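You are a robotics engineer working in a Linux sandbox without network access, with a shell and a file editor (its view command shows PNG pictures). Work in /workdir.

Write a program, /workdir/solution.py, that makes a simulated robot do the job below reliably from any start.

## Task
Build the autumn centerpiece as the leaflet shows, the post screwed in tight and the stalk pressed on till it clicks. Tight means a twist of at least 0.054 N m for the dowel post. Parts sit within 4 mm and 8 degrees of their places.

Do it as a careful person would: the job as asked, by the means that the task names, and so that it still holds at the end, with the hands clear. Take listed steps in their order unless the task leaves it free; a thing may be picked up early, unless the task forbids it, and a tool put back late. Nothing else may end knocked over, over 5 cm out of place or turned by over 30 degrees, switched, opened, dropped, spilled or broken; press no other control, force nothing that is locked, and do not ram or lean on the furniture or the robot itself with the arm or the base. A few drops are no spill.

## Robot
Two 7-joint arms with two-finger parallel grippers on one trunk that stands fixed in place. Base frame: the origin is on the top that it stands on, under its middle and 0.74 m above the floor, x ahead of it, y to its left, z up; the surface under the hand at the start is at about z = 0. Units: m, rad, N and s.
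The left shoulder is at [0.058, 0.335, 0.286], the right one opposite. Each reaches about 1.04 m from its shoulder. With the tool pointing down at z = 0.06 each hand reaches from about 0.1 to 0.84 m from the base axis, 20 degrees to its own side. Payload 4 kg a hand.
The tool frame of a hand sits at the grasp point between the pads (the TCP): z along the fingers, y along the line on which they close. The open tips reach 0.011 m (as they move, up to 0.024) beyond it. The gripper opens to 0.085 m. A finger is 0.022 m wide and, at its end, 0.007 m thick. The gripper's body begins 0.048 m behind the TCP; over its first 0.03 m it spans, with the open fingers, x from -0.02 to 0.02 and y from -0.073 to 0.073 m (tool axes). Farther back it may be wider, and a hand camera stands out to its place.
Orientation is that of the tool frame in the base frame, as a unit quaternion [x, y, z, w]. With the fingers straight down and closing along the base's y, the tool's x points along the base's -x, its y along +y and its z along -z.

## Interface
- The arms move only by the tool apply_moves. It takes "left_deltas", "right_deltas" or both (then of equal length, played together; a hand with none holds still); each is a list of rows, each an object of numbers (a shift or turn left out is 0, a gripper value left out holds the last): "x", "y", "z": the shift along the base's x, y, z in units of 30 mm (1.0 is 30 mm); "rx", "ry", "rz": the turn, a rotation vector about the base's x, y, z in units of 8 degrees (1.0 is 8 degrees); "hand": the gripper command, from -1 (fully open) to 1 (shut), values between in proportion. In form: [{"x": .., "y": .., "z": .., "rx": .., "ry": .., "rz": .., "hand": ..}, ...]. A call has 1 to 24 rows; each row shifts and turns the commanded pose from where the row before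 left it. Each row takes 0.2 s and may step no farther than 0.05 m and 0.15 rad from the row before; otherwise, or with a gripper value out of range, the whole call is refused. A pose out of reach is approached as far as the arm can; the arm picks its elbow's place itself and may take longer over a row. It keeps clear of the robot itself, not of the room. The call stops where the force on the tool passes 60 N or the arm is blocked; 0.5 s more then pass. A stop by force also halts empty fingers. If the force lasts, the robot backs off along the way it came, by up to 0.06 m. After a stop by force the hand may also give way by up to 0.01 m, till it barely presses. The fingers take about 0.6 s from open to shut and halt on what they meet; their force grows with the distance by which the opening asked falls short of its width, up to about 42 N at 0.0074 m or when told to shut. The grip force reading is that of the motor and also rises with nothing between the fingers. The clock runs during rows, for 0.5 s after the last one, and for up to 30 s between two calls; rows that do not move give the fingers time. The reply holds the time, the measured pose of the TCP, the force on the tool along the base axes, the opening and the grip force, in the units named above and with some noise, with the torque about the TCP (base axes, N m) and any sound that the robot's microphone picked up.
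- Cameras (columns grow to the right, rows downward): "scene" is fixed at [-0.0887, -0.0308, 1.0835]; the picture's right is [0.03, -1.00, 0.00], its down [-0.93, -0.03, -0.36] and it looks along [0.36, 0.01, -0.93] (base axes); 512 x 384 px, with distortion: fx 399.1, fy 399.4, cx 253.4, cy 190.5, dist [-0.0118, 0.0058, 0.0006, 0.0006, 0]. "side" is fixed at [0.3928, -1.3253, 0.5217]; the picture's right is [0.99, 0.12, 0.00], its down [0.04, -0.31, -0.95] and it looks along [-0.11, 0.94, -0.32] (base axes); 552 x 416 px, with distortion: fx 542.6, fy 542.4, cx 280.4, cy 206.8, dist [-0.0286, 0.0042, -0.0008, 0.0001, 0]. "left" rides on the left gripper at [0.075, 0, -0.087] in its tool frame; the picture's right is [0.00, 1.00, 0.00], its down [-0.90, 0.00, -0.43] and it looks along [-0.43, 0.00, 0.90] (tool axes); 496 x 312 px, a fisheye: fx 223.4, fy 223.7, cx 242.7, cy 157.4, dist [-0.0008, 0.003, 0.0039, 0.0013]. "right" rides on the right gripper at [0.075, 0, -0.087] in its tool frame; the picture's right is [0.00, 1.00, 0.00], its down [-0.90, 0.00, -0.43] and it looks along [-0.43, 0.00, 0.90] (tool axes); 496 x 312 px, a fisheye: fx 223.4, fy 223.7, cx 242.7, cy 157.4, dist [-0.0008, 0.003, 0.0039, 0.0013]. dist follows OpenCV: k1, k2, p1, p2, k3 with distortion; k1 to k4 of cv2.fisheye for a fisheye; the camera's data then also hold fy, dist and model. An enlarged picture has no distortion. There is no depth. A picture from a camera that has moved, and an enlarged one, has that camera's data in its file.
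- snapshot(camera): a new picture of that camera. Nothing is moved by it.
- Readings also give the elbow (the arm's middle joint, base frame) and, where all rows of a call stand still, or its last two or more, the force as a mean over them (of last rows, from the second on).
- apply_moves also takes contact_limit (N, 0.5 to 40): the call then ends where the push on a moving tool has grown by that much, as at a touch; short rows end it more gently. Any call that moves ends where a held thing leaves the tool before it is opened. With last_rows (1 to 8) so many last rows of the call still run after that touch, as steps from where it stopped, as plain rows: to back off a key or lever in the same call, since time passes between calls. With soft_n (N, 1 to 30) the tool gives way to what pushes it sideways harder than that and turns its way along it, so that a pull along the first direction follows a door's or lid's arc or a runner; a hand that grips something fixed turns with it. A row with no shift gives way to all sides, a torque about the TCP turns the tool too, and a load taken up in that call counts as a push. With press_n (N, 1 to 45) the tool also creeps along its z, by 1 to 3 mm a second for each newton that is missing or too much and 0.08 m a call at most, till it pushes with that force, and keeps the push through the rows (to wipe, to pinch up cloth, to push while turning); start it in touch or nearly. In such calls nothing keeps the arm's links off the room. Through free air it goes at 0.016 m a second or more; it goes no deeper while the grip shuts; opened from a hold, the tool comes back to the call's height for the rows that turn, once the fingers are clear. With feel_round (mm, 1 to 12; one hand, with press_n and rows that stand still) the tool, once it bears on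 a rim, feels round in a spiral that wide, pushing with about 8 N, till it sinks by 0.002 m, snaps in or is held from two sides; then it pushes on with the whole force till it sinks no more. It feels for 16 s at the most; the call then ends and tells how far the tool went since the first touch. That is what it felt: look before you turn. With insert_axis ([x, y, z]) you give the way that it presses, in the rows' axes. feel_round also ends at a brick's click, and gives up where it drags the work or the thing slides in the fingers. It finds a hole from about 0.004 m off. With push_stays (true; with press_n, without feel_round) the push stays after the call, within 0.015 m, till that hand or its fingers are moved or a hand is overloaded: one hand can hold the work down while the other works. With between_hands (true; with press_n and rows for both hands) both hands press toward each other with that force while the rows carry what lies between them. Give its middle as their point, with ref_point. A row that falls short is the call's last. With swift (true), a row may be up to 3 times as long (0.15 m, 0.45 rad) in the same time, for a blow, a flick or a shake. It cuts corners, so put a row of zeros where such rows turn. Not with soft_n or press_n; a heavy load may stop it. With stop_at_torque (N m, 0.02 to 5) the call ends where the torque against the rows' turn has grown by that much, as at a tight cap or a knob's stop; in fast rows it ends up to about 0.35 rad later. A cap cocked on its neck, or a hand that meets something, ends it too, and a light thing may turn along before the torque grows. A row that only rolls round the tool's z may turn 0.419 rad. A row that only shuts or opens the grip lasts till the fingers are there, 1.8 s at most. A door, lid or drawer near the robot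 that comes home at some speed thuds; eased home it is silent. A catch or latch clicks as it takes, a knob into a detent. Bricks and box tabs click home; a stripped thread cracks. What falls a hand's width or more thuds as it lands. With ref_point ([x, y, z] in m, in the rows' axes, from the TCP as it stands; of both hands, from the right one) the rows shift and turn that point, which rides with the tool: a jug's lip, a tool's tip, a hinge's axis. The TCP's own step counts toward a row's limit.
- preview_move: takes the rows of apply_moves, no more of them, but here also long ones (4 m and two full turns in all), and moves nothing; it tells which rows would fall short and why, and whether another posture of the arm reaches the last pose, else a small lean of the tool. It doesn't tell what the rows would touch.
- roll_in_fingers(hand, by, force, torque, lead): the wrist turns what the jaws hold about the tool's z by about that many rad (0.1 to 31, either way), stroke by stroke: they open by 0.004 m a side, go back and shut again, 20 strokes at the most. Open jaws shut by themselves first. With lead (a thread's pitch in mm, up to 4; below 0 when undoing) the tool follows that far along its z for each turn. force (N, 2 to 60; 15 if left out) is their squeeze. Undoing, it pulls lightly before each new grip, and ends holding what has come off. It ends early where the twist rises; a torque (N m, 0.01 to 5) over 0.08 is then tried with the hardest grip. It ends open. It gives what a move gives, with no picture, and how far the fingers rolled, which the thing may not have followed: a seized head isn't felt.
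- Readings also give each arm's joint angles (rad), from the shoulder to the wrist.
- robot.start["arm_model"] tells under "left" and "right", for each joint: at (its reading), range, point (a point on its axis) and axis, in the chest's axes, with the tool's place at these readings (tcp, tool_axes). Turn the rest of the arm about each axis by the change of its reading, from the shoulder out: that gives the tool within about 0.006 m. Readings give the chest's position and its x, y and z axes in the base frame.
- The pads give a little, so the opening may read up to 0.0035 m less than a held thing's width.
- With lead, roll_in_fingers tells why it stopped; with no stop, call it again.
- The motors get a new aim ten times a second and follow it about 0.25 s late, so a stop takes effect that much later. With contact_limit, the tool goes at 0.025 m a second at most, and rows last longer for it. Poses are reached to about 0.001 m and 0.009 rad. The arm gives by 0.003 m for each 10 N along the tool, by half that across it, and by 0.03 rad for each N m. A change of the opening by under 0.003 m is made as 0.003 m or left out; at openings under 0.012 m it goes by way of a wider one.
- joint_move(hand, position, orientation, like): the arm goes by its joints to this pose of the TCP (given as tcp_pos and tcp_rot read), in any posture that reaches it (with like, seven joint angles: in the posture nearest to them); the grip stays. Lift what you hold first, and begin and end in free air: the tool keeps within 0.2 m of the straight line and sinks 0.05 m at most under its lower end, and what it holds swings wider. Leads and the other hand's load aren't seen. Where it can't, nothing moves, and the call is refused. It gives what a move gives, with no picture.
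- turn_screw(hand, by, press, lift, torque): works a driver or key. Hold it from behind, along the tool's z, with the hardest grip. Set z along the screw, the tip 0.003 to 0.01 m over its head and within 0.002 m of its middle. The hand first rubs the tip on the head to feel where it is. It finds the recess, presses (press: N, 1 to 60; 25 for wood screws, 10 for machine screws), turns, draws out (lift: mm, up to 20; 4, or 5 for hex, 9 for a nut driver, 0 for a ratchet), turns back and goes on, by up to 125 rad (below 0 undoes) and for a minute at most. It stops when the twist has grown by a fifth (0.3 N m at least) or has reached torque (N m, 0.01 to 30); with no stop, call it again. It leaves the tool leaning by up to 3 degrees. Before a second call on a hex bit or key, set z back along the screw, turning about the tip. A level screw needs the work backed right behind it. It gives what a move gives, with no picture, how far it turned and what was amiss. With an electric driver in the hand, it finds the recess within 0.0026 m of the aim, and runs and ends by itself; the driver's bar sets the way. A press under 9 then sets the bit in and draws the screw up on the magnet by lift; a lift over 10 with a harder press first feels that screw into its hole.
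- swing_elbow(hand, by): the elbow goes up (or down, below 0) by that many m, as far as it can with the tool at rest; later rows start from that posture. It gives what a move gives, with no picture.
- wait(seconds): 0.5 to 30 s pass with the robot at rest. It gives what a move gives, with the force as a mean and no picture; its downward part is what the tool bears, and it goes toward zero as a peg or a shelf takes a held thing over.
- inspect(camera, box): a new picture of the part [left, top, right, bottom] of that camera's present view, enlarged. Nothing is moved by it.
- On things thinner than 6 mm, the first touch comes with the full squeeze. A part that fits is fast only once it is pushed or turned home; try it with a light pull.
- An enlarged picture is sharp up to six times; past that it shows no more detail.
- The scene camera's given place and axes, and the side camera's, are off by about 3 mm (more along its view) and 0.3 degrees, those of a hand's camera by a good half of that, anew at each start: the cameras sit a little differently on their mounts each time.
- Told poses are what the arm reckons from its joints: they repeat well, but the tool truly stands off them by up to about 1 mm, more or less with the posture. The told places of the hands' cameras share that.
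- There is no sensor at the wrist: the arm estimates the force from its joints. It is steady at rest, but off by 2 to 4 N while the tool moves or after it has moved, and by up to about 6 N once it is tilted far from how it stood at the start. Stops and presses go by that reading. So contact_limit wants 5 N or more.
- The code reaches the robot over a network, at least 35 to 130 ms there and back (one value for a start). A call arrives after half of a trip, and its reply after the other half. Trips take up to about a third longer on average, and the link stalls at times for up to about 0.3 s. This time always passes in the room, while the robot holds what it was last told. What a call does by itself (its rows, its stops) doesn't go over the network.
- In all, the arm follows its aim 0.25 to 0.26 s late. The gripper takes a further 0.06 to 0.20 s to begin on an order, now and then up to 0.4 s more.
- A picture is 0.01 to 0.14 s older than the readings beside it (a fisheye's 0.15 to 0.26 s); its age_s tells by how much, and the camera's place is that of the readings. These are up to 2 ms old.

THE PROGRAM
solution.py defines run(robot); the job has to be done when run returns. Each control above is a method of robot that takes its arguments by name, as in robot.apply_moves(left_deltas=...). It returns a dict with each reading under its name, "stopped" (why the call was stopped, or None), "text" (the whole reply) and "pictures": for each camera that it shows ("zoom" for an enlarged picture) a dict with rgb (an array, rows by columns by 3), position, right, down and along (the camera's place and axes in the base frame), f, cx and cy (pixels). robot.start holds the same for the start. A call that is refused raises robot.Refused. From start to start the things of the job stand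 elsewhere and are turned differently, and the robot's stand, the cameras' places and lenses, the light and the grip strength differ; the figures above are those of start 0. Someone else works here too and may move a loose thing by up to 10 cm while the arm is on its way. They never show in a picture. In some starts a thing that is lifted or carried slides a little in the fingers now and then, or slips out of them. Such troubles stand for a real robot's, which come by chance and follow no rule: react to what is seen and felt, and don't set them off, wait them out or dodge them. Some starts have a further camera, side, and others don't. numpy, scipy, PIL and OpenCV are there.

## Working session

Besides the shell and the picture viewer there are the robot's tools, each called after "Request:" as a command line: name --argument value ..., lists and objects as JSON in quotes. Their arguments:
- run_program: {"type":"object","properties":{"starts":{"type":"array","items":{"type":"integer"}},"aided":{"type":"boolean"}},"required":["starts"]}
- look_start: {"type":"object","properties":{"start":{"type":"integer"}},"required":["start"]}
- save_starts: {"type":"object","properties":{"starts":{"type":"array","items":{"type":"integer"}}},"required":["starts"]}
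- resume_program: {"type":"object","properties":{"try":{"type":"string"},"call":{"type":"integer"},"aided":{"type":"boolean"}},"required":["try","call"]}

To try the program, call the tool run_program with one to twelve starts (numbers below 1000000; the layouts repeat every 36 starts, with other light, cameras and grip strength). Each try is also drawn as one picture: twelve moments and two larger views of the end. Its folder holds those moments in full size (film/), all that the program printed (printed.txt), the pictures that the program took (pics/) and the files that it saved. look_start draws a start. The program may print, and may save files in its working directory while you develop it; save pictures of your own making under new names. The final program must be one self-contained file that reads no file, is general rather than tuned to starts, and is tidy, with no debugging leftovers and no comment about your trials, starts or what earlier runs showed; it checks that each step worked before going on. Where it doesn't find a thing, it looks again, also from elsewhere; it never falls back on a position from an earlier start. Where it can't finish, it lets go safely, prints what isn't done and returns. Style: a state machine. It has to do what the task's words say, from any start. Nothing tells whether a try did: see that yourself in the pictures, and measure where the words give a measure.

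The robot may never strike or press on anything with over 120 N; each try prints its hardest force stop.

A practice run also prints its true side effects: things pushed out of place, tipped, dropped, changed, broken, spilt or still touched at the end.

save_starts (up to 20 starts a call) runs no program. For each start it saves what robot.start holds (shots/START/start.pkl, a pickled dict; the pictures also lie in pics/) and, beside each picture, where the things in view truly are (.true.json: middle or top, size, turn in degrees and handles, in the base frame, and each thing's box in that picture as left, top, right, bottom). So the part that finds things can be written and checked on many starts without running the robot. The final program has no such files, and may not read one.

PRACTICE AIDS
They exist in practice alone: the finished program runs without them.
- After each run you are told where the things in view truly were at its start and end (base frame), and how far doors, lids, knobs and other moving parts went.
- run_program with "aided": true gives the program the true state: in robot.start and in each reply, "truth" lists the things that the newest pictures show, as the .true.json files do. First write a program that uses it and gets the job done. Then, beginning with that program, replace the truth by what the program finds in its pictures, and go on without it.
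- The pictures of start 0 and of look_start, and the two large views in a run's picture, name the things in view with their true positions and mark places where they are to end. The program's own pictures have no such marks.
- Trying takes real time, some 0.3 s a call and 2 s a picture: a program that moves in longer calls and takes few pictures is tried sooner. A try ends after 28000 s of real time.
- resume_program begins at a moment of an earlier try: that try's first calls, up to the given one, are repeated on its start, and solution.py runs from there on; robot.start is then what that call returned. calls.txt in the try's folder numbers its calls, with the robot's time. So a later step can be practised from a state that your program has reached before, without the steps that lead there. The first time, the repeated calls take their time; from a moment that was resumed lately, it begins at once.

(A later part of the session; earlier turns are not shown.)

```bash
cd /workdir && cat src/g_job.py
```

```text
# ---------------------------------------------------------------- the job

@dataclass
class Step:
    kind: Kind
    hole: str
    foot: float     # the height of its foot when it sits
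    guide: Kind     # what it goes into or onto

    @property
    def name(self):
        return f'{self.kind.name} at {self.hole}'

    @property
    def mouth(self):
        """The height of its foot when it begins to enter."""
        return {PLANK: 0.031, POST: 0.159, HOLDER: 0.053}[self.guide]

    def seat(self, room):
        return room.plank @ Pose([HOLES[self.hole][0] * MM, HOLES[self.hole][1] * MM, self.foot])


STEPS = [Step(kind, hole, foot * MM, guide) for kind, hole, foot, guide in (
    (POST, 'post', 21, PLANK), (LARGE_LEAF, 'post', 31, POST), (ORANGE, 'post', 36, POST),
    (SMALL_LEAF, 'post', 78, POST), (LILAC, 'post', 83, POST), (CREAM, 'post', 118, POST), (STALK, 'post', 146, POST),
    (CONE, 'cone left', 14, PLANK), (CONE, 'cone right', 14, PLANK),
    (HOLDER, 'holder left', 21, PLANK), (HOLDER, 'holder right', 21, PLANK),
    (YELLOW, 'dahlia middle', 15, PLANK), (RED, 'dahlia left', 15, PLANK), (PINK, 'dahlia right', 15, PLANK),
    (CANDLE, 'holder left', 35, HOLDER), (CANDLE, 'holder right', 35, HOLDER))]
TRIES = 14                       # troubles that one step may run into
CAUGHT, ENTERED = 0.001, 0.005   # how deep a part is in its hole's chamfer, and in the hole
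NUDGES = [(0.0, 0.0)] * 2 + [radius * heading(np.array(angle * DEG))[:2] for radius, angles in
                             ((1.5 * MM, (0, 180, 60, 240, 120, 300)), (3 * MM, (0, 180, 90, 270))) for angle in angles]


class PlankMoved(Trouble):
    """What a part is to enter wasn't seen at its place."""


class PartMoved(Trouble):
    """A part wasn't seen between the open fingers."""


class Builder:
    """The state machine. Each state is a method that does its part and returns the next state."""

    def __init__(self, robot):
        self.robot, self.room = robot, Room()
        self.left, self.right = Arm(robot, 'left'), Arm(robot, 'right')
        self.left.other, self.right.other = self.right, self.left
        self.arm = self.right
        self.todo, self.random = list(STEPS), np.random.default_rng(0)
        self.trouble, self.troubles = None, 0      # the last one, and how many there were in this step
        self.part = None             # the loose part that is next
        self.steady = False          # whether a second close look found it unmoved
        self.last_seen = None        # the point from which it went missing
        self.views = []              # close pictures of it, later of where it is to go
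        self.rim_offset = 0.0        # how much higher than it is the hand's camera sees that place
        self.pick = self.place = None
        self.snags = []              # the poses, from its foot, of grips that did not get hold of it
        self.stopover = None         # where it is to be set down first, if anywhere
        self.regrip_at = 0           # the count of troubles at which the present grip is given up
        self.doubted = []            # steps whose parts may have been disturbed since

    def run(self):
        state = self.calibrate
        while state is not None and self.troubles <= 2 * TRIES:
            try:
                state = state()
            except (Trouble, ValueError, self.robot.Refused) as trouble:
                print(f'{state.__name__}: {trouble}')
                self.trouble, self.troubles = trouble, self.troubles + 1
                state = self.recover if self.troubles < 2 * TRIES else self.abandon
        for step in self.todo:
            print(f'not done: {step.name}')

    @property
    def step(self):
        return self.todo[0]

    @property
    def seat(self):
        return self.stopover or self.step.seat(self.room)

    # ------------------------------------------------------------ states that find things

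    def calibrate(self):
        for arm in (self.left, self.right):
            arm.calibrate()
        return self.survey

    def survey(self):
        """Finds the trays, the plank, the leaflet and the parts from high above."""
        room, shots = self.room, {self.left: [], self.right: []}
        for arm, y in ((self.right, -0.33), (self.left, 0.03), (self.left, 0.24), (self.right, -0.12)):
            shots[arm] += self.look_down(arm, y)
        trays = find_trays(shots[self.left] + shots[self.right])
        for arm, beyond, covered in ((self.left, 0.09, 0.34), (self.right, -0.17, 0.38)):
            y = trays[arm.side].pose.p[1] + beyond
            if abs(y) > covered or self.troubles:
                shots[arm] += self.look_down(arm, np.clip(y, -0.66, 0.54))
        pictures = shots[self.left] + shots[self.right]
        trays = find_trays(pictures)
        for arm in shots:
            arm.cast = colour_cast(trays[arm.side].pose, shots[arm])
            for picture in shots[arm]:
                picture.recast(arm.cast)
        trays, plank = find_trays(pictures), find_plank(pictures)
        if plank.score < SEEN or min(found.score for found in trays.values()) < SEEN - 0.15:
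            raise Trouble('the plank or a tray was not found')
        room.trays, room.plank = {side: found.pose for side, found in trays.items()}, plank.pose
        room.leaflet = find_leaflet(room, pictures)
        take_stock(self.missing(), pictures, room)
        self.park(self.left)
        return self.choose

    def resurvey(self):
        """Finds the plank anew when a hole or the post wasn't where it should be."""
        room, arm = self.room, self.arm
        pictures = [picture for by in (-0.12, 0.04) for picture in self.look_down(arm, room.plank.p[1] + by * arm.sign)]
        found = find_plank(pictures)
        if found.score > SEEN:
            reversed_ = found.pose.axes[:, 0] @ room.plank.axes[:, 0] < 0
            room.move_plank(found.pose @ Pose([0, 0, 0], spin(np.pi * reversed_ * UP)))
        return self.carry

    def choose(self):
        """Picks the part for the next step; of two alike, the one on the side of its hole."""
        if not self.todo:
            return self.finish
        self.stopover = None
        candidates = [part for part in self.room.loose if part.kind is self.step.kind]
        if not candidates:
            return self.search
        if self.part not in candidates:
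            sides = [step.seat(self.room).p[1] for step in self.todo if step.kind is self.step.kind]
            self.part = max(candidates, key=lambda part: (sides[0] - np.mean(sides)) * part.middle[1])
        return self.locate

    def search(self):
        """Looks for a missing part from one place after another."""
        start = self.seat.p if self.last_seen is None else self.last_seen
        points = [np.array([x, y, 0.02]) for x in (0.1, 0.3, 0.5) for y in np.arange(-0.65, 0.5, 0.22)]
        for point in sorted([np.r_[start[:2], 0.02]] + points, key=lambda point: np.linalg.norm((point - start)[:2])):
            viewpoint = self.viewpoint(point, 0.36, np.roll([0, 15, 30], -self.troubles) * DEG)
            if viewpoint is not None:
                self.arm.travel(viewpoint, self.room, OPEN)
                self.keep_track(self.arm.look(point, 0.25))
                if any(part.kind is self.step.kind for part in self.room.loose):
                    return self.choose
        self.room.mirages.clear()
        raise Trouble(f'the {self.step.kind.name} is nowhere to be seen')

    def locate(self):
        """Takes the part's exact pose from two close looks."""
        room, part, kind = self.room, self.part, self.part.kind
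        point, former = part.pose.out(kind.bulk), replace(part)
        self.views = self.look_twice(part)
        fits = self.seen_near(part, [best_fit(kind, [part.pose], self.views, room)])
        if fits:
            best = max(fits, key=likelihood)
            if best.pose.axis[2] < 0.995:
                best = max(best, best_fit(kind, lookalikes(kind, best.pose), self.views, room), key=likelihood)
            sunk = room.floor(best.pose.p) - best.pose.p[2]
            part.pose = best.pose.raised(sunk if kind.flat and 0 < sunk < 0.003 else 0.0)
            self.steady = isinstance(self.trouble, PartMoved) and overlap(part, former, 0.002)
        else:
            room.loose.remove(part)
            room.mirages.append(part)
            self.last_seen = point
        take_stock(self.missing(), self.views, room)
        self.keep_track(self.arm.look(point, 0.2))
        if part not in room.loose:
            raise Trouble(f'the {kind.name} is not where it was')
        if kind.flat and not any(shows_vein(part, view) for view in self.views):
            print(f'the {kind.name} lies face down')
            return self.plan_overturn if self.troubles < TRIES - 4 else self.plan
        return self.plan

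    def plan(self):
        """Chooses an arm and a grip that bring the part to its seat, or else to where a better grip is to be had."""
        room, part, seat = self.room, self.part, self.seat
        arms = (self.arm.other, self.arm) if self.troubles % 4 == 3 else (self.arm, self.arm.other)
        good = grips_of(part.kind)
        for arm in arms:
            if self.adopt(arm, plans(arm, room, part, seat, pick_options(arm, room, part, good)), 12):
                return self.grasp
        picks = {arm: list(pick_options(arm, room, part, grips_of(part.kind, awkward=True))) for arm in arms}
        for limit in (18 + 3 * self.troubles, np.inf):
            for arm in arms:
                direct = [ways for ways in picks[arm] if ways[0].grip.width == part.kind.width]
                if self.adopt(arm, plans(arm, room, part, seat, direct), limit):
                    return self.grasp
            for arm in arms:
                places = stopovers(arm, room, part)
                for stopover in self.random.permutation(places) if self.troubles > 1 else places:
                    ways = [way for way in plans(arm, room, part, stopover, picks[arm][:12]) if way.cost < 2 * limit]
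                    rested = Part(part.kind, stopover)
                    onward = (plans(hand, room, rested, seat, pick_options(hand, room, rested, good)) for hand in arms)
                    if ways and (limit == np.inf or any(more and more[0].cost < 12 for more in onward)):
                        if self.adopt(arm, ways, np.inf):
                            self.stopover = stopover
                            return self.grasp
        return self.drag

    def plan_overturn(self):
        """Chooses an arm and a grip that stand a leaf on its tip, leaning so that it falls onto its other face."""
        room, part = self.room, self.part
        for arm in (self.arm, self.arm.other):
            picks = list(pick_options(arm, room, part, grips_of(part.kind, awkward=True)))
            for stopover in leaning_poses(part.kind, free_places(arm, room, part, 3), 112 * DEG):
                if self.adopt(arm, plans(arm, room, part, stopover, picks), 18 + 3 * self.troubles):
                    self.stopover = stopover
                    return self.grasp
        return self.drag

    # ------------------------------------------------------------ states that move parts

    def drag(self):
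        """Gets a part on which no grip can be had out of its tight spot."""
        room, part = self.room, self.part
        self.snags.clear()
        strokes = [(start.cost + 2 * self.troubles * self.random.random(), arm, start, way)
                   for arm in (self.left, self.right) for start, way in drags(arm, room, part)]
        for _, arm, start, way in sorted(strokes, key=lambda stroke: stroke[0])[:8]:
            self.use(arm)
            arm.set_fingers(start.opening)
            if arm.reaches(room, start.pose):
                arm.travel(arm.clear_of(room, start.pose), room)
                arm.go(start.pose, contact_limit=TOUCH)
                arm.set_fingers(max(start.opening - 0.02, 0))
                arm.slide(start.pose.shifted(DRAG * way + 0.001 * UP), contact_limit=PUSH)
                arm.set_fingers(start.opening)
                self.doubt_neighbours(part)
                part.pose = part.pose.shifted(arm.pose.p - start.pose.p)
                break
        raise Trouble(f'the {part.kind.name} lay where it could not be gripped')

    def grasp(self):
        arm, part, kind, pick, point = self.arm, self.part, self.part.kind, self.pick.pose, self.pick.grip.point
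        away = unit(UP - pick.axes[:, 1] * pick.axes[2, 1])
        height = max(prism[-1] for prism in part_prisms(part)) - pick.out(hand_balls(OPEN)[:, :3])[:, 2].min()
        arm.travel(pick.shifted(max(height + 0.015, 0.03) * away), self.room, self.pick.opening)
        view, blockers = arm.look(part.middle, kind.size + 0.012), self.room.blockers(kind, part.pose.out(kind.bulk))
        if self.room.in_view(part, view) > 0.4 and not self.steady:
            now = fit_part(kind, part.pose, freedom((3, 3, 0.7)), [view], blockers=blockers)
            if now.score < SEEN - 0.1 or np.linalg.norm(now.pose.p - part.pose.p) > 0.004:
                raise PartMoved(f'the {kind.name} has moved')
            motions = 0.25 * resting_freedom(kind, part.pose)
            pose = fit_part(kind, part.pose, motions, self.views + [view], blockers=blockers).pose
            pick, part.pose = pick.shifted(pose.out(point) - part.pose.out(point)), pose
        self.snags.append(pick.shifted(-part.pose.p))
        arm.go(pick.shifted(0.014 * away), contact_limit=TOUCH)
        arm.go(pick.shifted(pick.p + 0.014 * away - arm.pose.p), contact_limit=TOUCH)
        tips = pick.out(hand_balls(self.pick.grip.width, tips_only=True)[:, :3])
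        spare = (tips[:, 2] - self.room.floor(tips)).min() - 0.0005
        if 0.001 < spare < 0.004:           # a low part is taken as deep as the floor allows
            arm.slide(arm.aim.raised(-spare), contact_limit=TOUCH)
        arm.set_fingers(0)
        if not self.holds_it():
            arm.set_fingers(self.pick.opening)
            raise Trouble(f'the fingers missed the {kind.name}')
        self.snags.clear()
        inside = arm.pose.inverse() @ part.pose
        arm.load = Part(kind, inside.shifted([0, -inside.out(point)[1], 0]))
        self.room.loose.remove(part)
        self.regrip_at = self.troubles + 3
        self.doubt_neighbours(part)
        if kind in (POST, STALK) and self.at_seat(part) and self.stopover is None:
            return self.lower if kind is POST else self.press
        arm.go(arm.aim.raised(0.035), 0.01)
        self.see_load(anew=True)
        return self.carry

    def carry(self):
        """Brings the part over its place and, on the way, takes two looks at what it is to enter."""
        arm, room = self.arm, self.room
        self.choose_place()
        if self.stopover is not None:
            arm.travel(arm.clear_of(room, self.place.pose.raised(0.02)), room)
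            self.see_load(anew=True)
            return self.set_down
        self.views = []
< truncated lines 286-346 >
...wist' in (reply['stopped'] or '') else 0
            if stops == 2:
                return self.release
        raise Trouble('the post does not get tight')

    def press(self):
        """Presses the stalk on till it clicks."""
        arm = self.arm
        for force in (22, 30, 38):
            if not arm.clicks:
                self.push(arm.aim.raised(self.step.foot - 0.012 - arm.held().pose.p[2]), 0.002, force)
        if not arm.clicks:
            raise Trouble('the stalk does not click')
        return self.release

    def release(self):
        """The post and the stalk were checked by their twist and click; the others get a look."""
        self.let_go(Part(self.step.kind, self.seat))
        return self.done if self.step.kind in (POST, STALK) else self.check

    def check(self):
        """Looks whether the part sits where it should; in doubt, twice more and for any pose that fits better."""
        room, kind = self.room, self.step.kind
        part = self.part = Part(kind, self.seat)
        room.loose.append(part)
        found = self.see_seated(part, [self.arm.look(part.middle, kind.size + 0.015)], 1)
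        if found.support < SEEN or not sits(found, part):
            self.views = self.look_twice(part)
            found = self.see_seated(part, self.views, 1)
            rivals = self.seen_near(part, [self.see_seated(part, self.views, 4)])
            found = max([found] + [rival for rival in rivals if rival.support > found.support + 0.1], key=likelihood)
        if not sits(found, part):
            raise Trouble(f'the {kind.name} does not sit')
        room.loose.remove(part)
        return self.done

    def done(self):
        self.room.built.append(Part(self.step.kind, self.seat))
        self.todo.pop(0)
        self.trouble, self.troubles, self.last_seen = None, 0, None
        return self.review if self.doubted else self.choose

    def review(self):
        """Takes up a finished step again, to check it."""
        self.todo.insert(0, self.doubted.pop())
        seated = Part(self.step.kind, self.seat)
        self.room.built = [part for part in self.room.built if not overlap(part, seated, 0.001)]
        return self.check

    def set_down(self):
        """Stands or lays the part on its stopover."""
        self.choose_place()
        self.push(self.place.pose.raised(-0.006 if self.place.drop == 0 else 0.0), 0.004, TOUCH)
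        return self.leave

    def leave(self):
        """Lets go of the part where it rests, to take it anew."""
        self.part = self.arm.held()
        self.let_go(self.part)
        self.room.loose.append(self.part)
        self.troubles += 1
        return self.choose if self.troubles <= TRIES else self.finish

    def recover(self):
        """Gets the hand clear after a trouble, and takes up the step again or gives up."""
        arm, room = self.arm, self.room
        arm.call('wait', seconds=1.0)
        lost = arm.load is not None and not self.holds_it()
        if lost:
            self.last_seen, arm.load = arm.held().middle, None
        arm.slide(arm.clear_of(room, arm.pose), 0.015)
        if room.plank is None:
            return self.survey if self.troubles <= TRIES else None
        for hand in (arm, arm.other):
            if hand.tangled():
                hand.unwind(room.parking(hand).raised(0.09))
        if self.troubles > TRIES:
            self.stopover = arm.load and self.resting_place()
            return self.finish if arm.load is None else self.carry
        if lost and self.stopover is None and np.linalg.norm((self.last_seen - self.seat.p)[:2]) < 0.01:
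            if self.step.kind not in (POST, STALK):
                return self.check
            room.loose.append(Part(self.step.kind, self.seat.raised(0.003)))
        if arm.load is None:
            return self.choose
        if self.troubles >= self.regrip_at and self.stopover is None:
            self.stopover = self.resting_place()
        return self.resurvey if isinstance(self.trouble, PlankMoved) else self.carry

    def finish(self):
        for arm in (self.arm, self.arm.other):
            self.park(arm)

    def abandon(self):
        """The last resort: lowers what the hand holds till it rests, lets go and draws back."""
        arm = self.arm
        if arm.load is not None:
            arm.slide(arm.aim.raised(-arm.held().middle[2]), 0.005, contact_limit=TOUCH)
            arm.set_fingers(min(arm.width + 0.012, OPEN))
            arm.slide(arm.aim.raised(0.1))

    # ------------------------------------------------------------ what the states share

    def missing(self):
        """The kinds still to be built that are neither known to lie somewhere nor in the hand."""
        kinds = [step.kind for step in self.todo]
        for part in self.room.loose + [self.arm.load] * (self.arm.load is not None):
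            if part.kind in kinds:
                kinds.remove(part.kind)
        return kinds

    def doubt_neighbours(self, part):
        """What is built right beside a part may be pulled along with it."""
        tops = {step.hole: step for step in STEPS
                if step not in self.todo and step.hole not in ('post', self.step.hole)}
        for step in tops.values():
            reach = step.kind.size + part.kind.size + 0.02
            if step not in self.doubted and overlap(part, Part(step.kind, step.seat(self.room)), reach):
                self.doubted.append(step)

    def keep_track(self, picture):
        """Forgets loose parts that are gone from where the picture shows their places, and looks for missing ones."""
        room = self.room
        for part in list(room.loose):
            if room.in_view(part, picture) > 0.9 and fill_of(part, [picture]) < 0.15:
                if fit_resting(part.kind, part.pose, freedom((2, 2, 2)), [picture], room).support < 0.8:
                    room.loose.remove(part)
        take_stock(self.missing(), [picture], room)

    def seen_near(self, part, fits):
        """Of these fits and new ones, those near a part that both close pictures bear out, by colour or by edges."""
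        kind, kept = part.kind, []
        for found in fits + sightings(kind, self.views, self.room, 2, stereo=True):
            seen = Part(kind, found.pose)
            fill = min(fill_of(seen, [view]) for view in self.views)
            borne_out = found.weakest + 0.6 * fill > SEEN - 0.05 and (fill > 0.3 or found.weakest > 0.85)
            if borne_out and found.score > SEEN and overlap(seen, part, 0.04):
                kept.append(found)
        return kept

    def look_down(self, arm, y):
        axes = tool_axes(arm.sign * 90 * DEG, -9 * DEG)
        x = 0.31 - 0.03 * (self.troubles % 3)
        arm.travel(Pose([x, y, 0.47] - axes @ arm.mount.p, axes), self.room)
        return arm.look_wide()

    def look_twice(self, part):
        """Two close pictures of a part from a stride apart."""
        point, views = part.pose.out(part.kind.bulk), []
        leans = np.array([30, 15, 42, 0]) * DEG
        viewpoint = (self.viewpoint(point, 0.18 + part.kind.size, leans, STRIDE, part)
                     or self.viewpoint(point, 0.28 + part.kind.size, leans, STRIDE, part))
        if viewpoint is None:
            raise Trouble(f'there is no place from which to look at the {part.kind.name}')
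        for side in (1, -1):
            self.arm.travel(viewpoint.shifted(side * STRIDE * viewpoint.axes[:, 1]), self.room, OPEN)
            views.append(self.arm.look(point, part.kind.size + 0.018))
        return views

    def park(self, arm):
        if np.linalg.norm(arm.pose.p - self.room.parking(arm).p) > 0.01:
            arm.travel(self.room.parking(arm), self.room)

    def use(self, arm):
        if arm is not self.arm:
            self.park(self.arm)
            self.arm = arm

    def viewpoint(self, point, distance, leans, stride=0.0, subject=None):
        """A pose from which to look at a point, for the arm on that side if it can."""
        on_left = point[1] > np.mean([tray.p[1] for tray in self.room.trays.values()])
        for arm in (self.left, self.right) if on_left else (self.right, self.left):
            for pose in viewpoints(arm, self.room, point, distance, leans, stride, subject):
                self.use(arm)
                first, second = (pose.shifted(side * stride * pose.axes[:, 1]) for side in (1, -1))
                if arm.reaches(self.room, first, second):
                    return pose
        return None

    def adopt(self, arm, ways, limit):
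        """Takes the best plan within a cost that the arm can follow; after troubles it varies its choice."""
        snags = [snag.shifted(self.part.pose.p) for snag in self.snags]
        ways = [way for way in ways if way.cost < limit and all(way.pick.pose.gap_to(snag) > 0.006 for snag in snags)]
        ways.sort(key=lambda way: way.cost + max(self.troubles - 1, 0) * self.random.random())
        for way in ways[:3] + ways[3::4][:8]:
            self.use(arm)
            if arm.reaches(self.room, way.pick.pose) and arm.reaches(self.room, way.pick.pose, way.place.pose):
                self.pick, self.place = way.pick, way.place
                return True
        return False

    def places_for(self, seat):
        """The ways to hold the hand at a seat, for the way that the part now lies in it."""
        grip = replace(self.pick.grip, pose=self.arm.load.pose.inverse())
        return place_options(self.arm, self.room, self.arm.load.kind, grip, seat, gap=-0.0015)

    def choose_place(self):
        arm, former = self.arm, self.place.pose
        options = self.places_for(self.seat)
        options.sort(key=lambda option: option.cost + 3 * np.linalg.norm(rotvec(option.pose.axes @ former.axes.T)))
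        for option in options[:3] + options[3::5][:6]:
            if arm.reaches(self.room, option.pose):
                self.place = option
                return
        self.stopover = self.resting_place()
        raise Trouble(f'the {arm.load.kind.name} cannot be brought to its place in this grip')

    def resting_place(self):
        """Where to set the held part down; failing all else, just as it hangs in fingers that point down."""
        arm, room = self.arm, self.room
        hanging = [arm.clear_of(room, Pose(place, tool_axes(yaw)), 0.002) @ arm.load.pose
                   for place in free_places(arm, room, None, 3) for yaw in np.arange(4) * np.pi / 2]
        for poses in (stopovers(arm, room, arm.held(), anyhow=True), hanging):
            poses = [pose for pose in poses if self.places_for(pose)]
            if poses:
                return poses[0] if self.stopover is None else poses[self.random.integers(len(poses))]
        raise Trouble(f'there is no place to set the {arm.load.kind.name} down')

    def mouth(self):
        return np.r_[self.seat.p[:2], self.step.mouth]

    def depth(self):
        """How far the held part has entered."""
        return self.step.mouth - self.arm.held().pose.p[2]

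    def entry(self):
        """The tool's pose at which the held part stands upright with its foot at the mouth."""
        load = self.arm.load.pose
        axes = leaning(self.place.pose.axes @ load.axis).T @ self.place.pose.axes
        return Pose(self.mouth() - axes @ load.p, axes)

    def at_seat(self, part):
        off = self.seat.into(part.pose.p)
        return np.hypot(*off[:2]) < 0.004 and off[2] < 0.009 and part.pose.axis[2] > np.cos(8 * DEG)

    def holds_it(self):
        return abs(self.arm.width - self.pick.grip.width) < 0.0065

    def push(self, target, step, force):
        """Moves the held part toward a target. Returns whether it met that force on the way."""
        reply = self.arm.slide(target, step, contact_limit=force)
        if not self.holds_it() or 'left the tool' in (reply['stopped'] or ''):
            raise Trouble(f'the {self.arm.load.kind.name} has slipped')
        return bool(reply['stopped'])

    def see_load(self, standing=False, anew=False):
        """Looks how the part lies in the fingers; it may be known to stand on its hole's rim. Returns the picture."""
        arm, kind = self.arm, self.arm.load.kind
        view = arm.look(arm.held().middle, kind.size + 0.02)
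        guess = view.tool @ arm.load.pose
        if standing:
            guess = guess.raised(self.step.mouth + self.rim_offset - guess.p[2])
            best = fit_held(kind, guess, view, self.room, 0.8, 0.3, 4)
        else:
            best = find_held(kind, guess, view, self.room, anew and not kind.flat)
        if best.support > 0.5:
            arm.load.pose = view.tool.inverse() @ best.pose
        elif not standing and self.stopover is None:
            raise Trouble(f'the {kind.name} is not seen in the fingers')
        return view

    def see_guide(self, doubt):
        """Finds what the part is to enter in the close pictures, and moves the plank's pose along with it."""
        room, kind, mouth = self.room, self.step.guide, self.mouth()
        guides = [part for part in room.built + room.boards() if part.kind is kind]
        guide = min(guides, key=lambda part: np.linalg.norm(part.middle - mouth))
        motions = freedom((doubt, doubt, 0.8), (0, 0, 0.25 * doubt * kind.flat))
        views = self.views[:2] + self.views[2:][-1:]
        found = fit_part(kind, guide.pose, motions, views, mouth, self.blockers(guide), 1.5)
        hidden = found.pose is guide.pose
        if found.support < 0.5 and not hidden:
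            raise PlankMoved(f'the {kind.name} is not where it was')
        self.rim_offset = found.pose.p[2] - guide.pose.p[2]
        room.move_plank(found.pose @ guide.pose.inverse() @ room.plank)

    def blockers(self, subject):
        return [part for part in self.room.built + [Part(PLANK, self.room.plank)] if part.kind is not subject.kind]

    def see_seated(self, part, views, doubt):
        motions = doubt * freedom((1.2, 1.2, 2), (1.5, 1.5, 2 * part.kind.flat))
        return fit_part(part.kind, part.pose, motions, views, blockers=self.blockers(part))

    def let_go(self, part):
        """Opens and lifts the fingers straight off the part."""
        arm = self.arm
        arm.set_fingers(max(self.place.opening, min(arm.width + 0.008, OPEN)))
        arm.load = None
        lowest = arm.pose.out(hand_balls(OPEN)[:, :3])[:, 2].min()
        top = max([prism[-1] for prism in part_prisms(part)] + [self.step.mouth * (self.stopover is None)])
        arm.go(arm.aim.raised(max(top + 0.015 - lowest, 0.03)), 0.015)


def sits(found, part):
    """Whether a fit shows a part on its seat, upright and, if it is a leaf, lengthwise."""
    off = found.pose.out(part.kind.bulk) - part.pose.out(part.kind.bulk)
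    lengthwise = not part.kind.flat or abs(found.pose.axes[:, 0] @ part.pose.axes[:, 0]) > np.cos(6 * DEG)
    return (found.score > SEEN and np.linalg.norm(off[:2]) < 0.005 and abs(off[2]) < 0.004
            and found.pose.axis[2] > np.cos(7 * DEG) and lengthwise)


def run(robot):
    Builder(robot).run()
```

```bash
cd /workdir && grep -v "stops so far" runs/034_start126/printed.txt | grep -v preview | awk '/holder at holder left/{f=1} f' | cut -c1-200 | head -120
```

```text
(no output)
```

```bash
cd /workdir && cat src/f_plan.py; sed -n 280,350p src/g_job.py
```

```text
# ---------------------------------------------------------------- choosing viewpoints and grips

STRIDE = 0.045          # to either side, between two looks at one thing
DRAG = 0.05             # how far a part is dragged out of a tight spot
ALL_TILTS = np.array([0, 20, -20, 45, -45, 60, -60, 75, -75, 90, -90, 105, -105, 120, -120, 135, -135]) * DEG


@dataclass(eq=False)
class Grip:
    price: float
    pose: Pose             # of the tool in the part's frame
    width: float           # between the pads
    span: float            # that the fingers have to pass
    point: np.ndarray      # of the part's axis, midway between the pads


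@dataclass
class Option:
    """A pose of the tool that is free and within reach."""
    cost: float
    pose: Pose
    opening: float = OPEN
    drop: float = 0.0      # how far over its seat the part is let go
    grip: Grip = None


@dataclass
class Plan:
    cost: float
    pick: Option
    place: Option


def nearby(prisms, point, reach=0.35):
    return prisms[[beside(point, obstacle) < reach for obstacle in prisms]]


def crowding(arm, room, balls, places, axes, prisms, gap=0.0005):
    """For each pose, a cost for narrow gaps and strained postures; infinite where the hand doesn't fit."""
    lifted = np.c_[places[:, :2], np.maximum(places[:, 2] + 0.04, np.minimum(places[:, 2] + 0.1, 0.26))]
    cost = arm.posture(places, axes).strain(room) + arm.posture(lifted, axes).strain(room)
    able = np.isfinite(cost)
    if able.any():
        gaps = clearances(*placed_balls(balls, places[able], axes[able]), prisms)
        cost[able] += np.where(gaps.min(1) < gap, np.inf, 3 * np.exp(-np.maximum(gaps, 0) / 0.004).sum(1))
    return cost


def options_of(costs, places, axes, **details):
    return [Option(costs[i], Pose(places[i], axes[i]), **details) for i in np.flatnonzero(np.isfinite(costs))]


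def distinct(options, count):
    """The cheapest options that differ in their direction."""
    kept = []
    for option in sorted(options, key=lambda option: option.cost):
        if len(kept) < count and all(option.pose.axes[:, 1] @ other.pose.axes[:, 1] < 0.9 for other in kept):
            kept.append(option)
    return kept


def viewpoints(arm, room, point, distance, leans, stride=0.0, subject=None):
    """Tool poses from which the camera sees a point, also from a stride to either side, best first."""
    yaws, options = np.arange(0, 360, 15) * DEG, []
    prisms, balls = nearby(room.obstacles(), point, 0.5), arm.balls()
    others = [part for part in room.loose + room.built
              if part is not subject and np.linalg.norm(part.middle - point) < 0.2]
    around = point + 0.018 * heading(np.arange(6) * 60 * DEG)
    for rank, lean in enumerate(leans):
        axes = tool_axes(yaws, lean - 15 * DEG)
        eyes = point - distance * (heading(yaws) * np.sin(lean) - UP * np.cos(lean))
        places = eyes - axes @ arm.mount.p
        costs = 0.7 * rank + 0.1 * abs(arm.posture(places, axes).twist - arm.joints[6])
        for step in {-stride, stride}:
            costs += crowding(arm, room, balls, places + step * axes[..., 1], axes, prisms, gap=0.02)
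            for i in np.flatnonzero(np.isfinite(costs)):
                eye = eyes[i] + step * axes[i, :, 1]
                costs[i] += 5 * room.hidden(eye, point) + 4 * sum(part.covers(eye, around).mean() for part in others)
        options += options_of(costs, places, axes)
    return [option.pose for option in distinct(options, 6)]


def peeks(arm, room, pose, point, side):
    """Tool poses to one side of the given one from which a loaded hand sees round a point, best first."""
    across = unit(pose.axes[:, 1] * [1, 1, 0])
    around = np.vstack([point + radius * heading(np.arange(8) * 45 * DEG) - depth * UP
                        for radius, depth in ((0.007, 0.0), (0.007, 0.012), (0.015, 0.0), (0.025, 0.0))])
    others = [part for part in room.built if np.linalg.norm((part.middle - point)[:2]) > 0.01]
    stances, options = [(0.0, pose)], []
    if arm.load.kind.height > 0.05:         # level fingers hide the foot of a long load, so they may point down
        stances.append((1.5, Pose(pose.p, tool_axes(yaw_of(pose.axes)))))
    for (price, stance), aside, ahead in product(stances, (0.03, 0.045, 0.06), np.arange(-3, 4) * 0.025):
        peek = arm.clear_of(room, stance.shifted(side * aside * across + ahead * np.cross(UP, across)))
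        seen = arm.would_see(peek, around)
        for part in others:
            seen &= ~part.covers(peek.out(arm.mount.p), around)
        cost = price + 4 * np.linalg.norm(peek.p - pose.p) - 6 * min(aside, STRIDE) - 2 * seen.mean()
        options.append(Option(cost + 0.3 * arm.posture(peek.p, peek.axes).strain(room), peek))
    return [option.pose for option in sorted(options, key=lambda option: option.cost) if np.isfinite(option.cost)]


def turns_of(kind):
    """The turns about its axis that leave a part looking the same."""
    return spin(np.multiply.outer([0, np.pi] if kind.flat else np.arange(0, 360, 7.5) * DEG, UP))


def grips_of(kind, awkward=False):
    """The grips on a kind, cheapest first. Awkward ones hold it at any tilt, off its middle or by its ends."""
    sides = (kind.width, kind.width if kind.flat else 2 * kind.radius, kind.grip_at * UP)
    holds = [(0.3 * rank, tool_axes(0.0, tilt), *sides) for rank, tilt in enumerate(kind.tilts)]
    if awkward:
        holds += [(5.0, tool_axes(0.0, tilt), *sides) for tilt in ALL_TILTS if tilt not in kind.tilts]
    if awkward and not kind.flat and kind.height < 0.045:
        ends = (kind.height, kind.height + 0.002, kind.height / 2 * UP)
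        holds += [(5.0, spin([turn, 0, 0]), *ends) for turn in (np.pi / 2, -np.pi / 2)]
    grips = []
    for price, axes, width, span, point in holds:
        for depth in {kind.grip_depth, 0.004, 0.0015, -0.002 if awkward and not kind.flat else 0.0015}:
            for slide in (0.0, 0.006, -0.006, 0.011, -0.011) if awkward else (0.0,):
                place = point + axes @ [slide, 0, depth - fingertip(width)]
                cost = price + 3 * (1 - depth / kind.grip_depth) + 4 * (depth < 0) + 400 * abs(slide)
                grips.append(Grip(cost, Pose(place, axes), width, span, point))
    return sorted(grips, key=lambda grip: grip.price)


def tool_poses(kind, pose, grip):
    """Places and axes of the tool for a grip on a part, all round it."""
    frames = pose.axes @ turns_of(kind)
    return pose.p + frames @ grip.pose.p, frames @ grip.pose.axes


def pick_options(arm, room, part, grips):
    """For each grip that can be had on a part, a few ways to take it."""
    prisms = nearby(room.obstacles(without=part), part.middle)
    for grip in grips:
        places, axes = tool_poses(part.kind, part.pose, grip)
        able = (abs(axes[:, 2, 1]) < 0.27) & (axes[:, 2, 2] < -0.5)
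        places, axes, options = places[able], axes[able], []
        for spare, price in ((0.005, 1.5), (0.009, 0.5), (0.016, 0.0)):
            if len(places):
                opening = min(grip.span + spare, OPEN)
                balls = np.vstack([hand_balls(opening), hand_balls(grip.width, tips_only=True)])
                costs = crowding(arm, room, balls, places, axes, prisms) + grip.price + price + 4 * abs(axes[:, 2, 1])
                options += options_of(costs, places, axes, opening=opening, grip=grip)
                places, axes = places[np.isfinite(costs)], axes[np.isfinite(costs)]
        if options:
            yield distinct(options, 4)


def place_options(arm, room, kind, grip, seat, without=None, gap=0.0005):
    """The ways to hold a part at a seat. Rings may be let go high up, and pegs once they are half in."""
    places, axes = tool_poses(kind, seat, grip)
    opening = min(grip.span + 0.008, OPEN)
    balls = np.vstack([hand_balls(grip.width), hand_balls(opening)])
    prisms = nearby(room.obstacles(without), seat.p)
    highest, price = (kind.enters / 2, 600) if kind.enters else (0.012, 150)
    options = []
    for drop in (0.0,) if kind in (POST, STALK) else np.arange(0, highest + 0.001, 0.004):
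        costs = crowding(arm, room, balls, places + drop * UP, axes, prisms, gap) + price * drop
        options += options_of(costs, places + drop * UP, axes, opening=opening, drop=drop)
    return options


def plans(arm, room, part, seat, ways_to_pick):
    """Ways to take a part to a seat in one grip, best first."""
    found = []
    for picks in ways_to_pick:
        for place in distinct(place_options(arm, room, part.kind, picks[0].grip, seat, part), 4):
            for pick in picks:
                twists = [arm.posture(option.pose.p, option.pose.axes).twist for option in (pick, place)]
                found.append(Plan(pick.cost + place.cost + 0.03 * abs(twists[0] - twists[1]), pick, place))
        if len(found) > 12 and min(plan.cost for plan in found) < picks[0].grip.price + 1:
            break
    return sorted(found, key=lambda plan: plan.cost)


def ways_out(arm, room, part, prisms):
    """(cost, way): the level directions in which a part can slide, and how cramped it would lie then."""
    body, walls = part_balls(part), prisms[prisms[:, -1] > room.floor(part.middle) + 0.003]
    for way in heading(np.arange(0, 360, 20) * DEG):
        gaps = clearances(body[:, :3] + np.linspace(0 * way, DRAG * way, 6)[:, None], body[:, 3], walls)
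        if gaps.min() > min(gaps[0].min(), 0) - 0.002:
            distance = np.linalg.norm((part.middle + DRAG * way - arm.shoulder)[:2])
            yield 5 * np.exp(-gaps[-1] / 0.02).sum() + 40 * abs(distance - 0.38), way


def drags(arm, room, part):
    """(option, way): the fingers pinch a part anyhow and drag it that way, or push it there shut."""
    bulk, prisms = part.pose.out(part.kind.bulk), nearby(room.obstacles(without=part), part.middle)
    skin, ways = part.pose.out(part.kind.skin) - bulk, sorted(ways_out(arm, room, part, prisms), key=lambda way: way[0])
    low = np.r_[bulk[:2], room.floor(bulk) + max(0.3 * (bulk[2] - room.floor(bulk)), 0.0015)]
    holds = []
    for yaw in np.arange(0, 360, 15) * DEG:
        across = np.cross(UP, heading(yaw))
        first, last = np.sort(skin @ across)[[0, -1]]
        if last - first + 0.01 < OPEN:
            holds.append((0, yaw, last - first + 0.01, low + (first + last) / 2 * across, ways[:4]))
    for cramped, way in ways:
        behind, yaw = low + ((skin @ way).min() - 0.015) * way, np.arctan2(way[1], way[0])
        holds += [(8, yaw + turn, 0.0, behind, [(cramped, way)]) for turn in np.arange(4) * np.pi / 2]
    tilts, asides = (grid.ravel() for grid in np.meshgrid(np.arange(-45, 60, 15) * DEG, (0, 0.007, -0.007)))
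    for price, yaw, opening, point, onward in holds:
        axes, balls = np.array([tool_axes(yaw, tilt) for tilt in tilts]), hand_balls(opening)
        tips = axes @ hand_balls(max(opening - 0.012, 0), tips_only=True)[:, :3].T
        places = point + np.outer(asides, heading(yaw)) - np.c_[tips[:, :2].mean(2), tips[:, 2].min(1)]
        costs = crowding(arm, room, balls, places, axes, prisms) + price + 300 * abs(asides)
        for start in distinct(options_of(costs, places, axes, opening=opening), 1):
            for cramped, way in onward:
                stroke = start.pose.p + np.linspace(0 * way, DRAG * way, 5)
                if np.isfinite(crowding(arm, room, balls, stroke, np.array([start.pose.axes] * 5), prisms)).all():
                    yield replace(start, cost=start.cost + cramped), way


def free_places(arm, room, without, count):
    """The roomiest places on the table or a tray within the arm's easy reach."""
    xs, ys = np.meshgrid(np.arange(0.14, 0.5, 0.02), np.arange(-0.5, 0.5, 0.02))
    points = np.c_[xs.ravel(), ys.ravel(), np.zeros(xs.size)]
    room_around = np.full(len(points), 0.1)
    for obstacle in room.obstacles(without)[1:]:
        side = beside(points, obstacle)
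        room_around = np.minimum(room_around, 2 * abs(side) if obstacle[-1] <= TRAY.height else side)
    between = (points[:, 1] < room.trays['left'].p[1] + 0.1) & (points[:, 1] > room.trays['right'].p[1] - 0.1)
    distance = np.linalg.norm((points - arm.shoulder)[:, :2], axis=1)
    worth = np.where(between, room_around - 0.15 * abs(distance - 0.38), -1)
    places = []
    for point in points[np.argsort(-worth)]:
        if len(places) < count and all(np.linalg.norm(point[:2] - other[:2]) > 0.08 for other in places):
            places.append(point + room.floor(point) * UP)
    return places


def leaning_poses(kind, places, lean):
    """Poses in which a part touches the floor at these places, with its axis leaning so."""
    turns = [spin(yaw * UP) @ spin([0, lean, 0]) for yaw in np.arange(0, 360, 60) * DEG]
    return [Pose(place + kind.depth_under(lean) * UP - axes @ kind.bulk, axes) for place in places for axes in turns]


def stopovers(arm, room, part, anyhow=False):
    """Poses in which a part may be set down to be taken with a better grip; if need be, ones in which it tips over."""
    kind, places = part.kind, free_places(arm, room, part, 3)
    if kind.flat:
        risers = [riser for riser in room.risers()
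                  if all(np.linalg.norm(other.middle - riser.p) > 0.06 for other in room.loose if other is not part)]
        return risers + [Pose(place + 0.012 * UP, spin(yaw * UP))
                         for place in places * anyhow for yaw in (0, np.pi / 2)]
    poses = [Pose(place) for place in places] if kind.profile[0, 1] > 0.007 else []
    for lean in [kind.rests[1]] * int(kind.rests[1] > 60 * DEG) + [40 * DEG, 135 * DEG] * anyhow:
        poses += leaning_poses(kind, places, lean)
    return poses
        self.choose_place()
        if self.stopover is not None:
            arm.travel(arm.clear_of(room, self.place.pose.raised(0.02)), room)
            self.see_load(anew=True)
            return self.set_down
        self.views = []
        for side in (1, -1):
            for peek in peeks(arm, room, self.entry().raised(0.02), self.mouth(), side)[:9:2]:
                if arm.reaches(room, peek):
                    arm.travel(peek, room)
                    self.views.append(arm.look(self.mouth(), 0.07))
                    break
        self.see_guide(4)
        self.see_load(anew=True)
        self.choose_place()
        arm.travel(arm.clear_of(room, self.entry().raised(0.014), 0.003), room)
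        arm.go(self.entry().raised(0.014), contact_limit=TOUCH)
        return self.insert

    def insert(self):
        """Feels for the hole; where the part does not enter it looks again and tries a little to one side."""
        arm, step = self.arm, self.step
        arm.clicks = 0
        self.views.append(self.see_load())
        self.see_guide(1.5)
        for along, across in NUDGES:
            entry = self.entry()
            if np.linalg.norm(rotvec(entry.axes @ self.place.pose.axes.T)) > 6 * DEG:
                raise Trouble(f'the {step.kind.name} has turned in the fingers')
            sideways = unit(entry.axes[:, 1] * [1, 1, 0])
            entry = arm.dock(entry.shifted(across * sideways + along * np.cross(UP, sideways)), 0.01, arm.load.pose.p)
            for force in (TOUCH, PUSH, FIRM) if step.kind.peg else (PUSH,):     # harder only once a peg has caught
                self.push(entry.raised(-0.009), 0.0015, force)
                if not CAUGHT < self.depth() < ENTERED:
                    break
            if self.depth() >= ENTERED:
                return self.press if step.kind is STALK else self.lower
            standing = step.guide is not POST and self.depth() < CAUGHT
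            if not standing:
                arm.go(arm.aim.raised(0.008))
            self.views.append(self.see_load(standing))
            self.see_guide(1.5)
            if standing:
                arm.go(arm.aim.raised(0.008))
        raise Trouble(f'the {step.kind.name} does not go in')

    def lower(self):
        """Guides the part down till it sits. On the post it may slide the last bit by itself."""
        arm, step, drop = self.arm, self.step, self.place.drop
        for gap, pace in ((0.004, 0.005), (-0.004 if step.kind.enters and not drop else 0.0, 0.002)):
            down = step.foot + drop + gap - arm.held().pose.p[2]
            if down < -0.001 and self.push(arm.aim.raised(down), pace, PUSH):
                break
        if arm.held().pose.p[2] > step.foot + (0.025 if step.guide is POST else drop + 0.0055):
            self.see_load(standing=step.guide is not POST)
            raise Trouble(f'the {step.kind.name} sticks on its way down')
        if step.kind is not POST:
            return self.release
        return self.screw if arm.pose.axis[2] < -np.cos(3 * DEG) else self.leave

    def screw(self):
        """Turns the post in till the twist holds twice in a row."""
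        arm, stops = self.arm, 0
        for _ in range(8):
            by, force, torque = (2, 25, 0.08) if stops else (20, 15, 0.07)
            reply = arm.call('roll_in_fingers', hand=arm.side, by=by, force=force, torque=torque, lead=1.0)
            stops = stops + 1 if 'twist' in (reply['stopped'] or '') else 0
            if stops == 2:
                return self.release
        raise Trouble('the post does not get tight')
```

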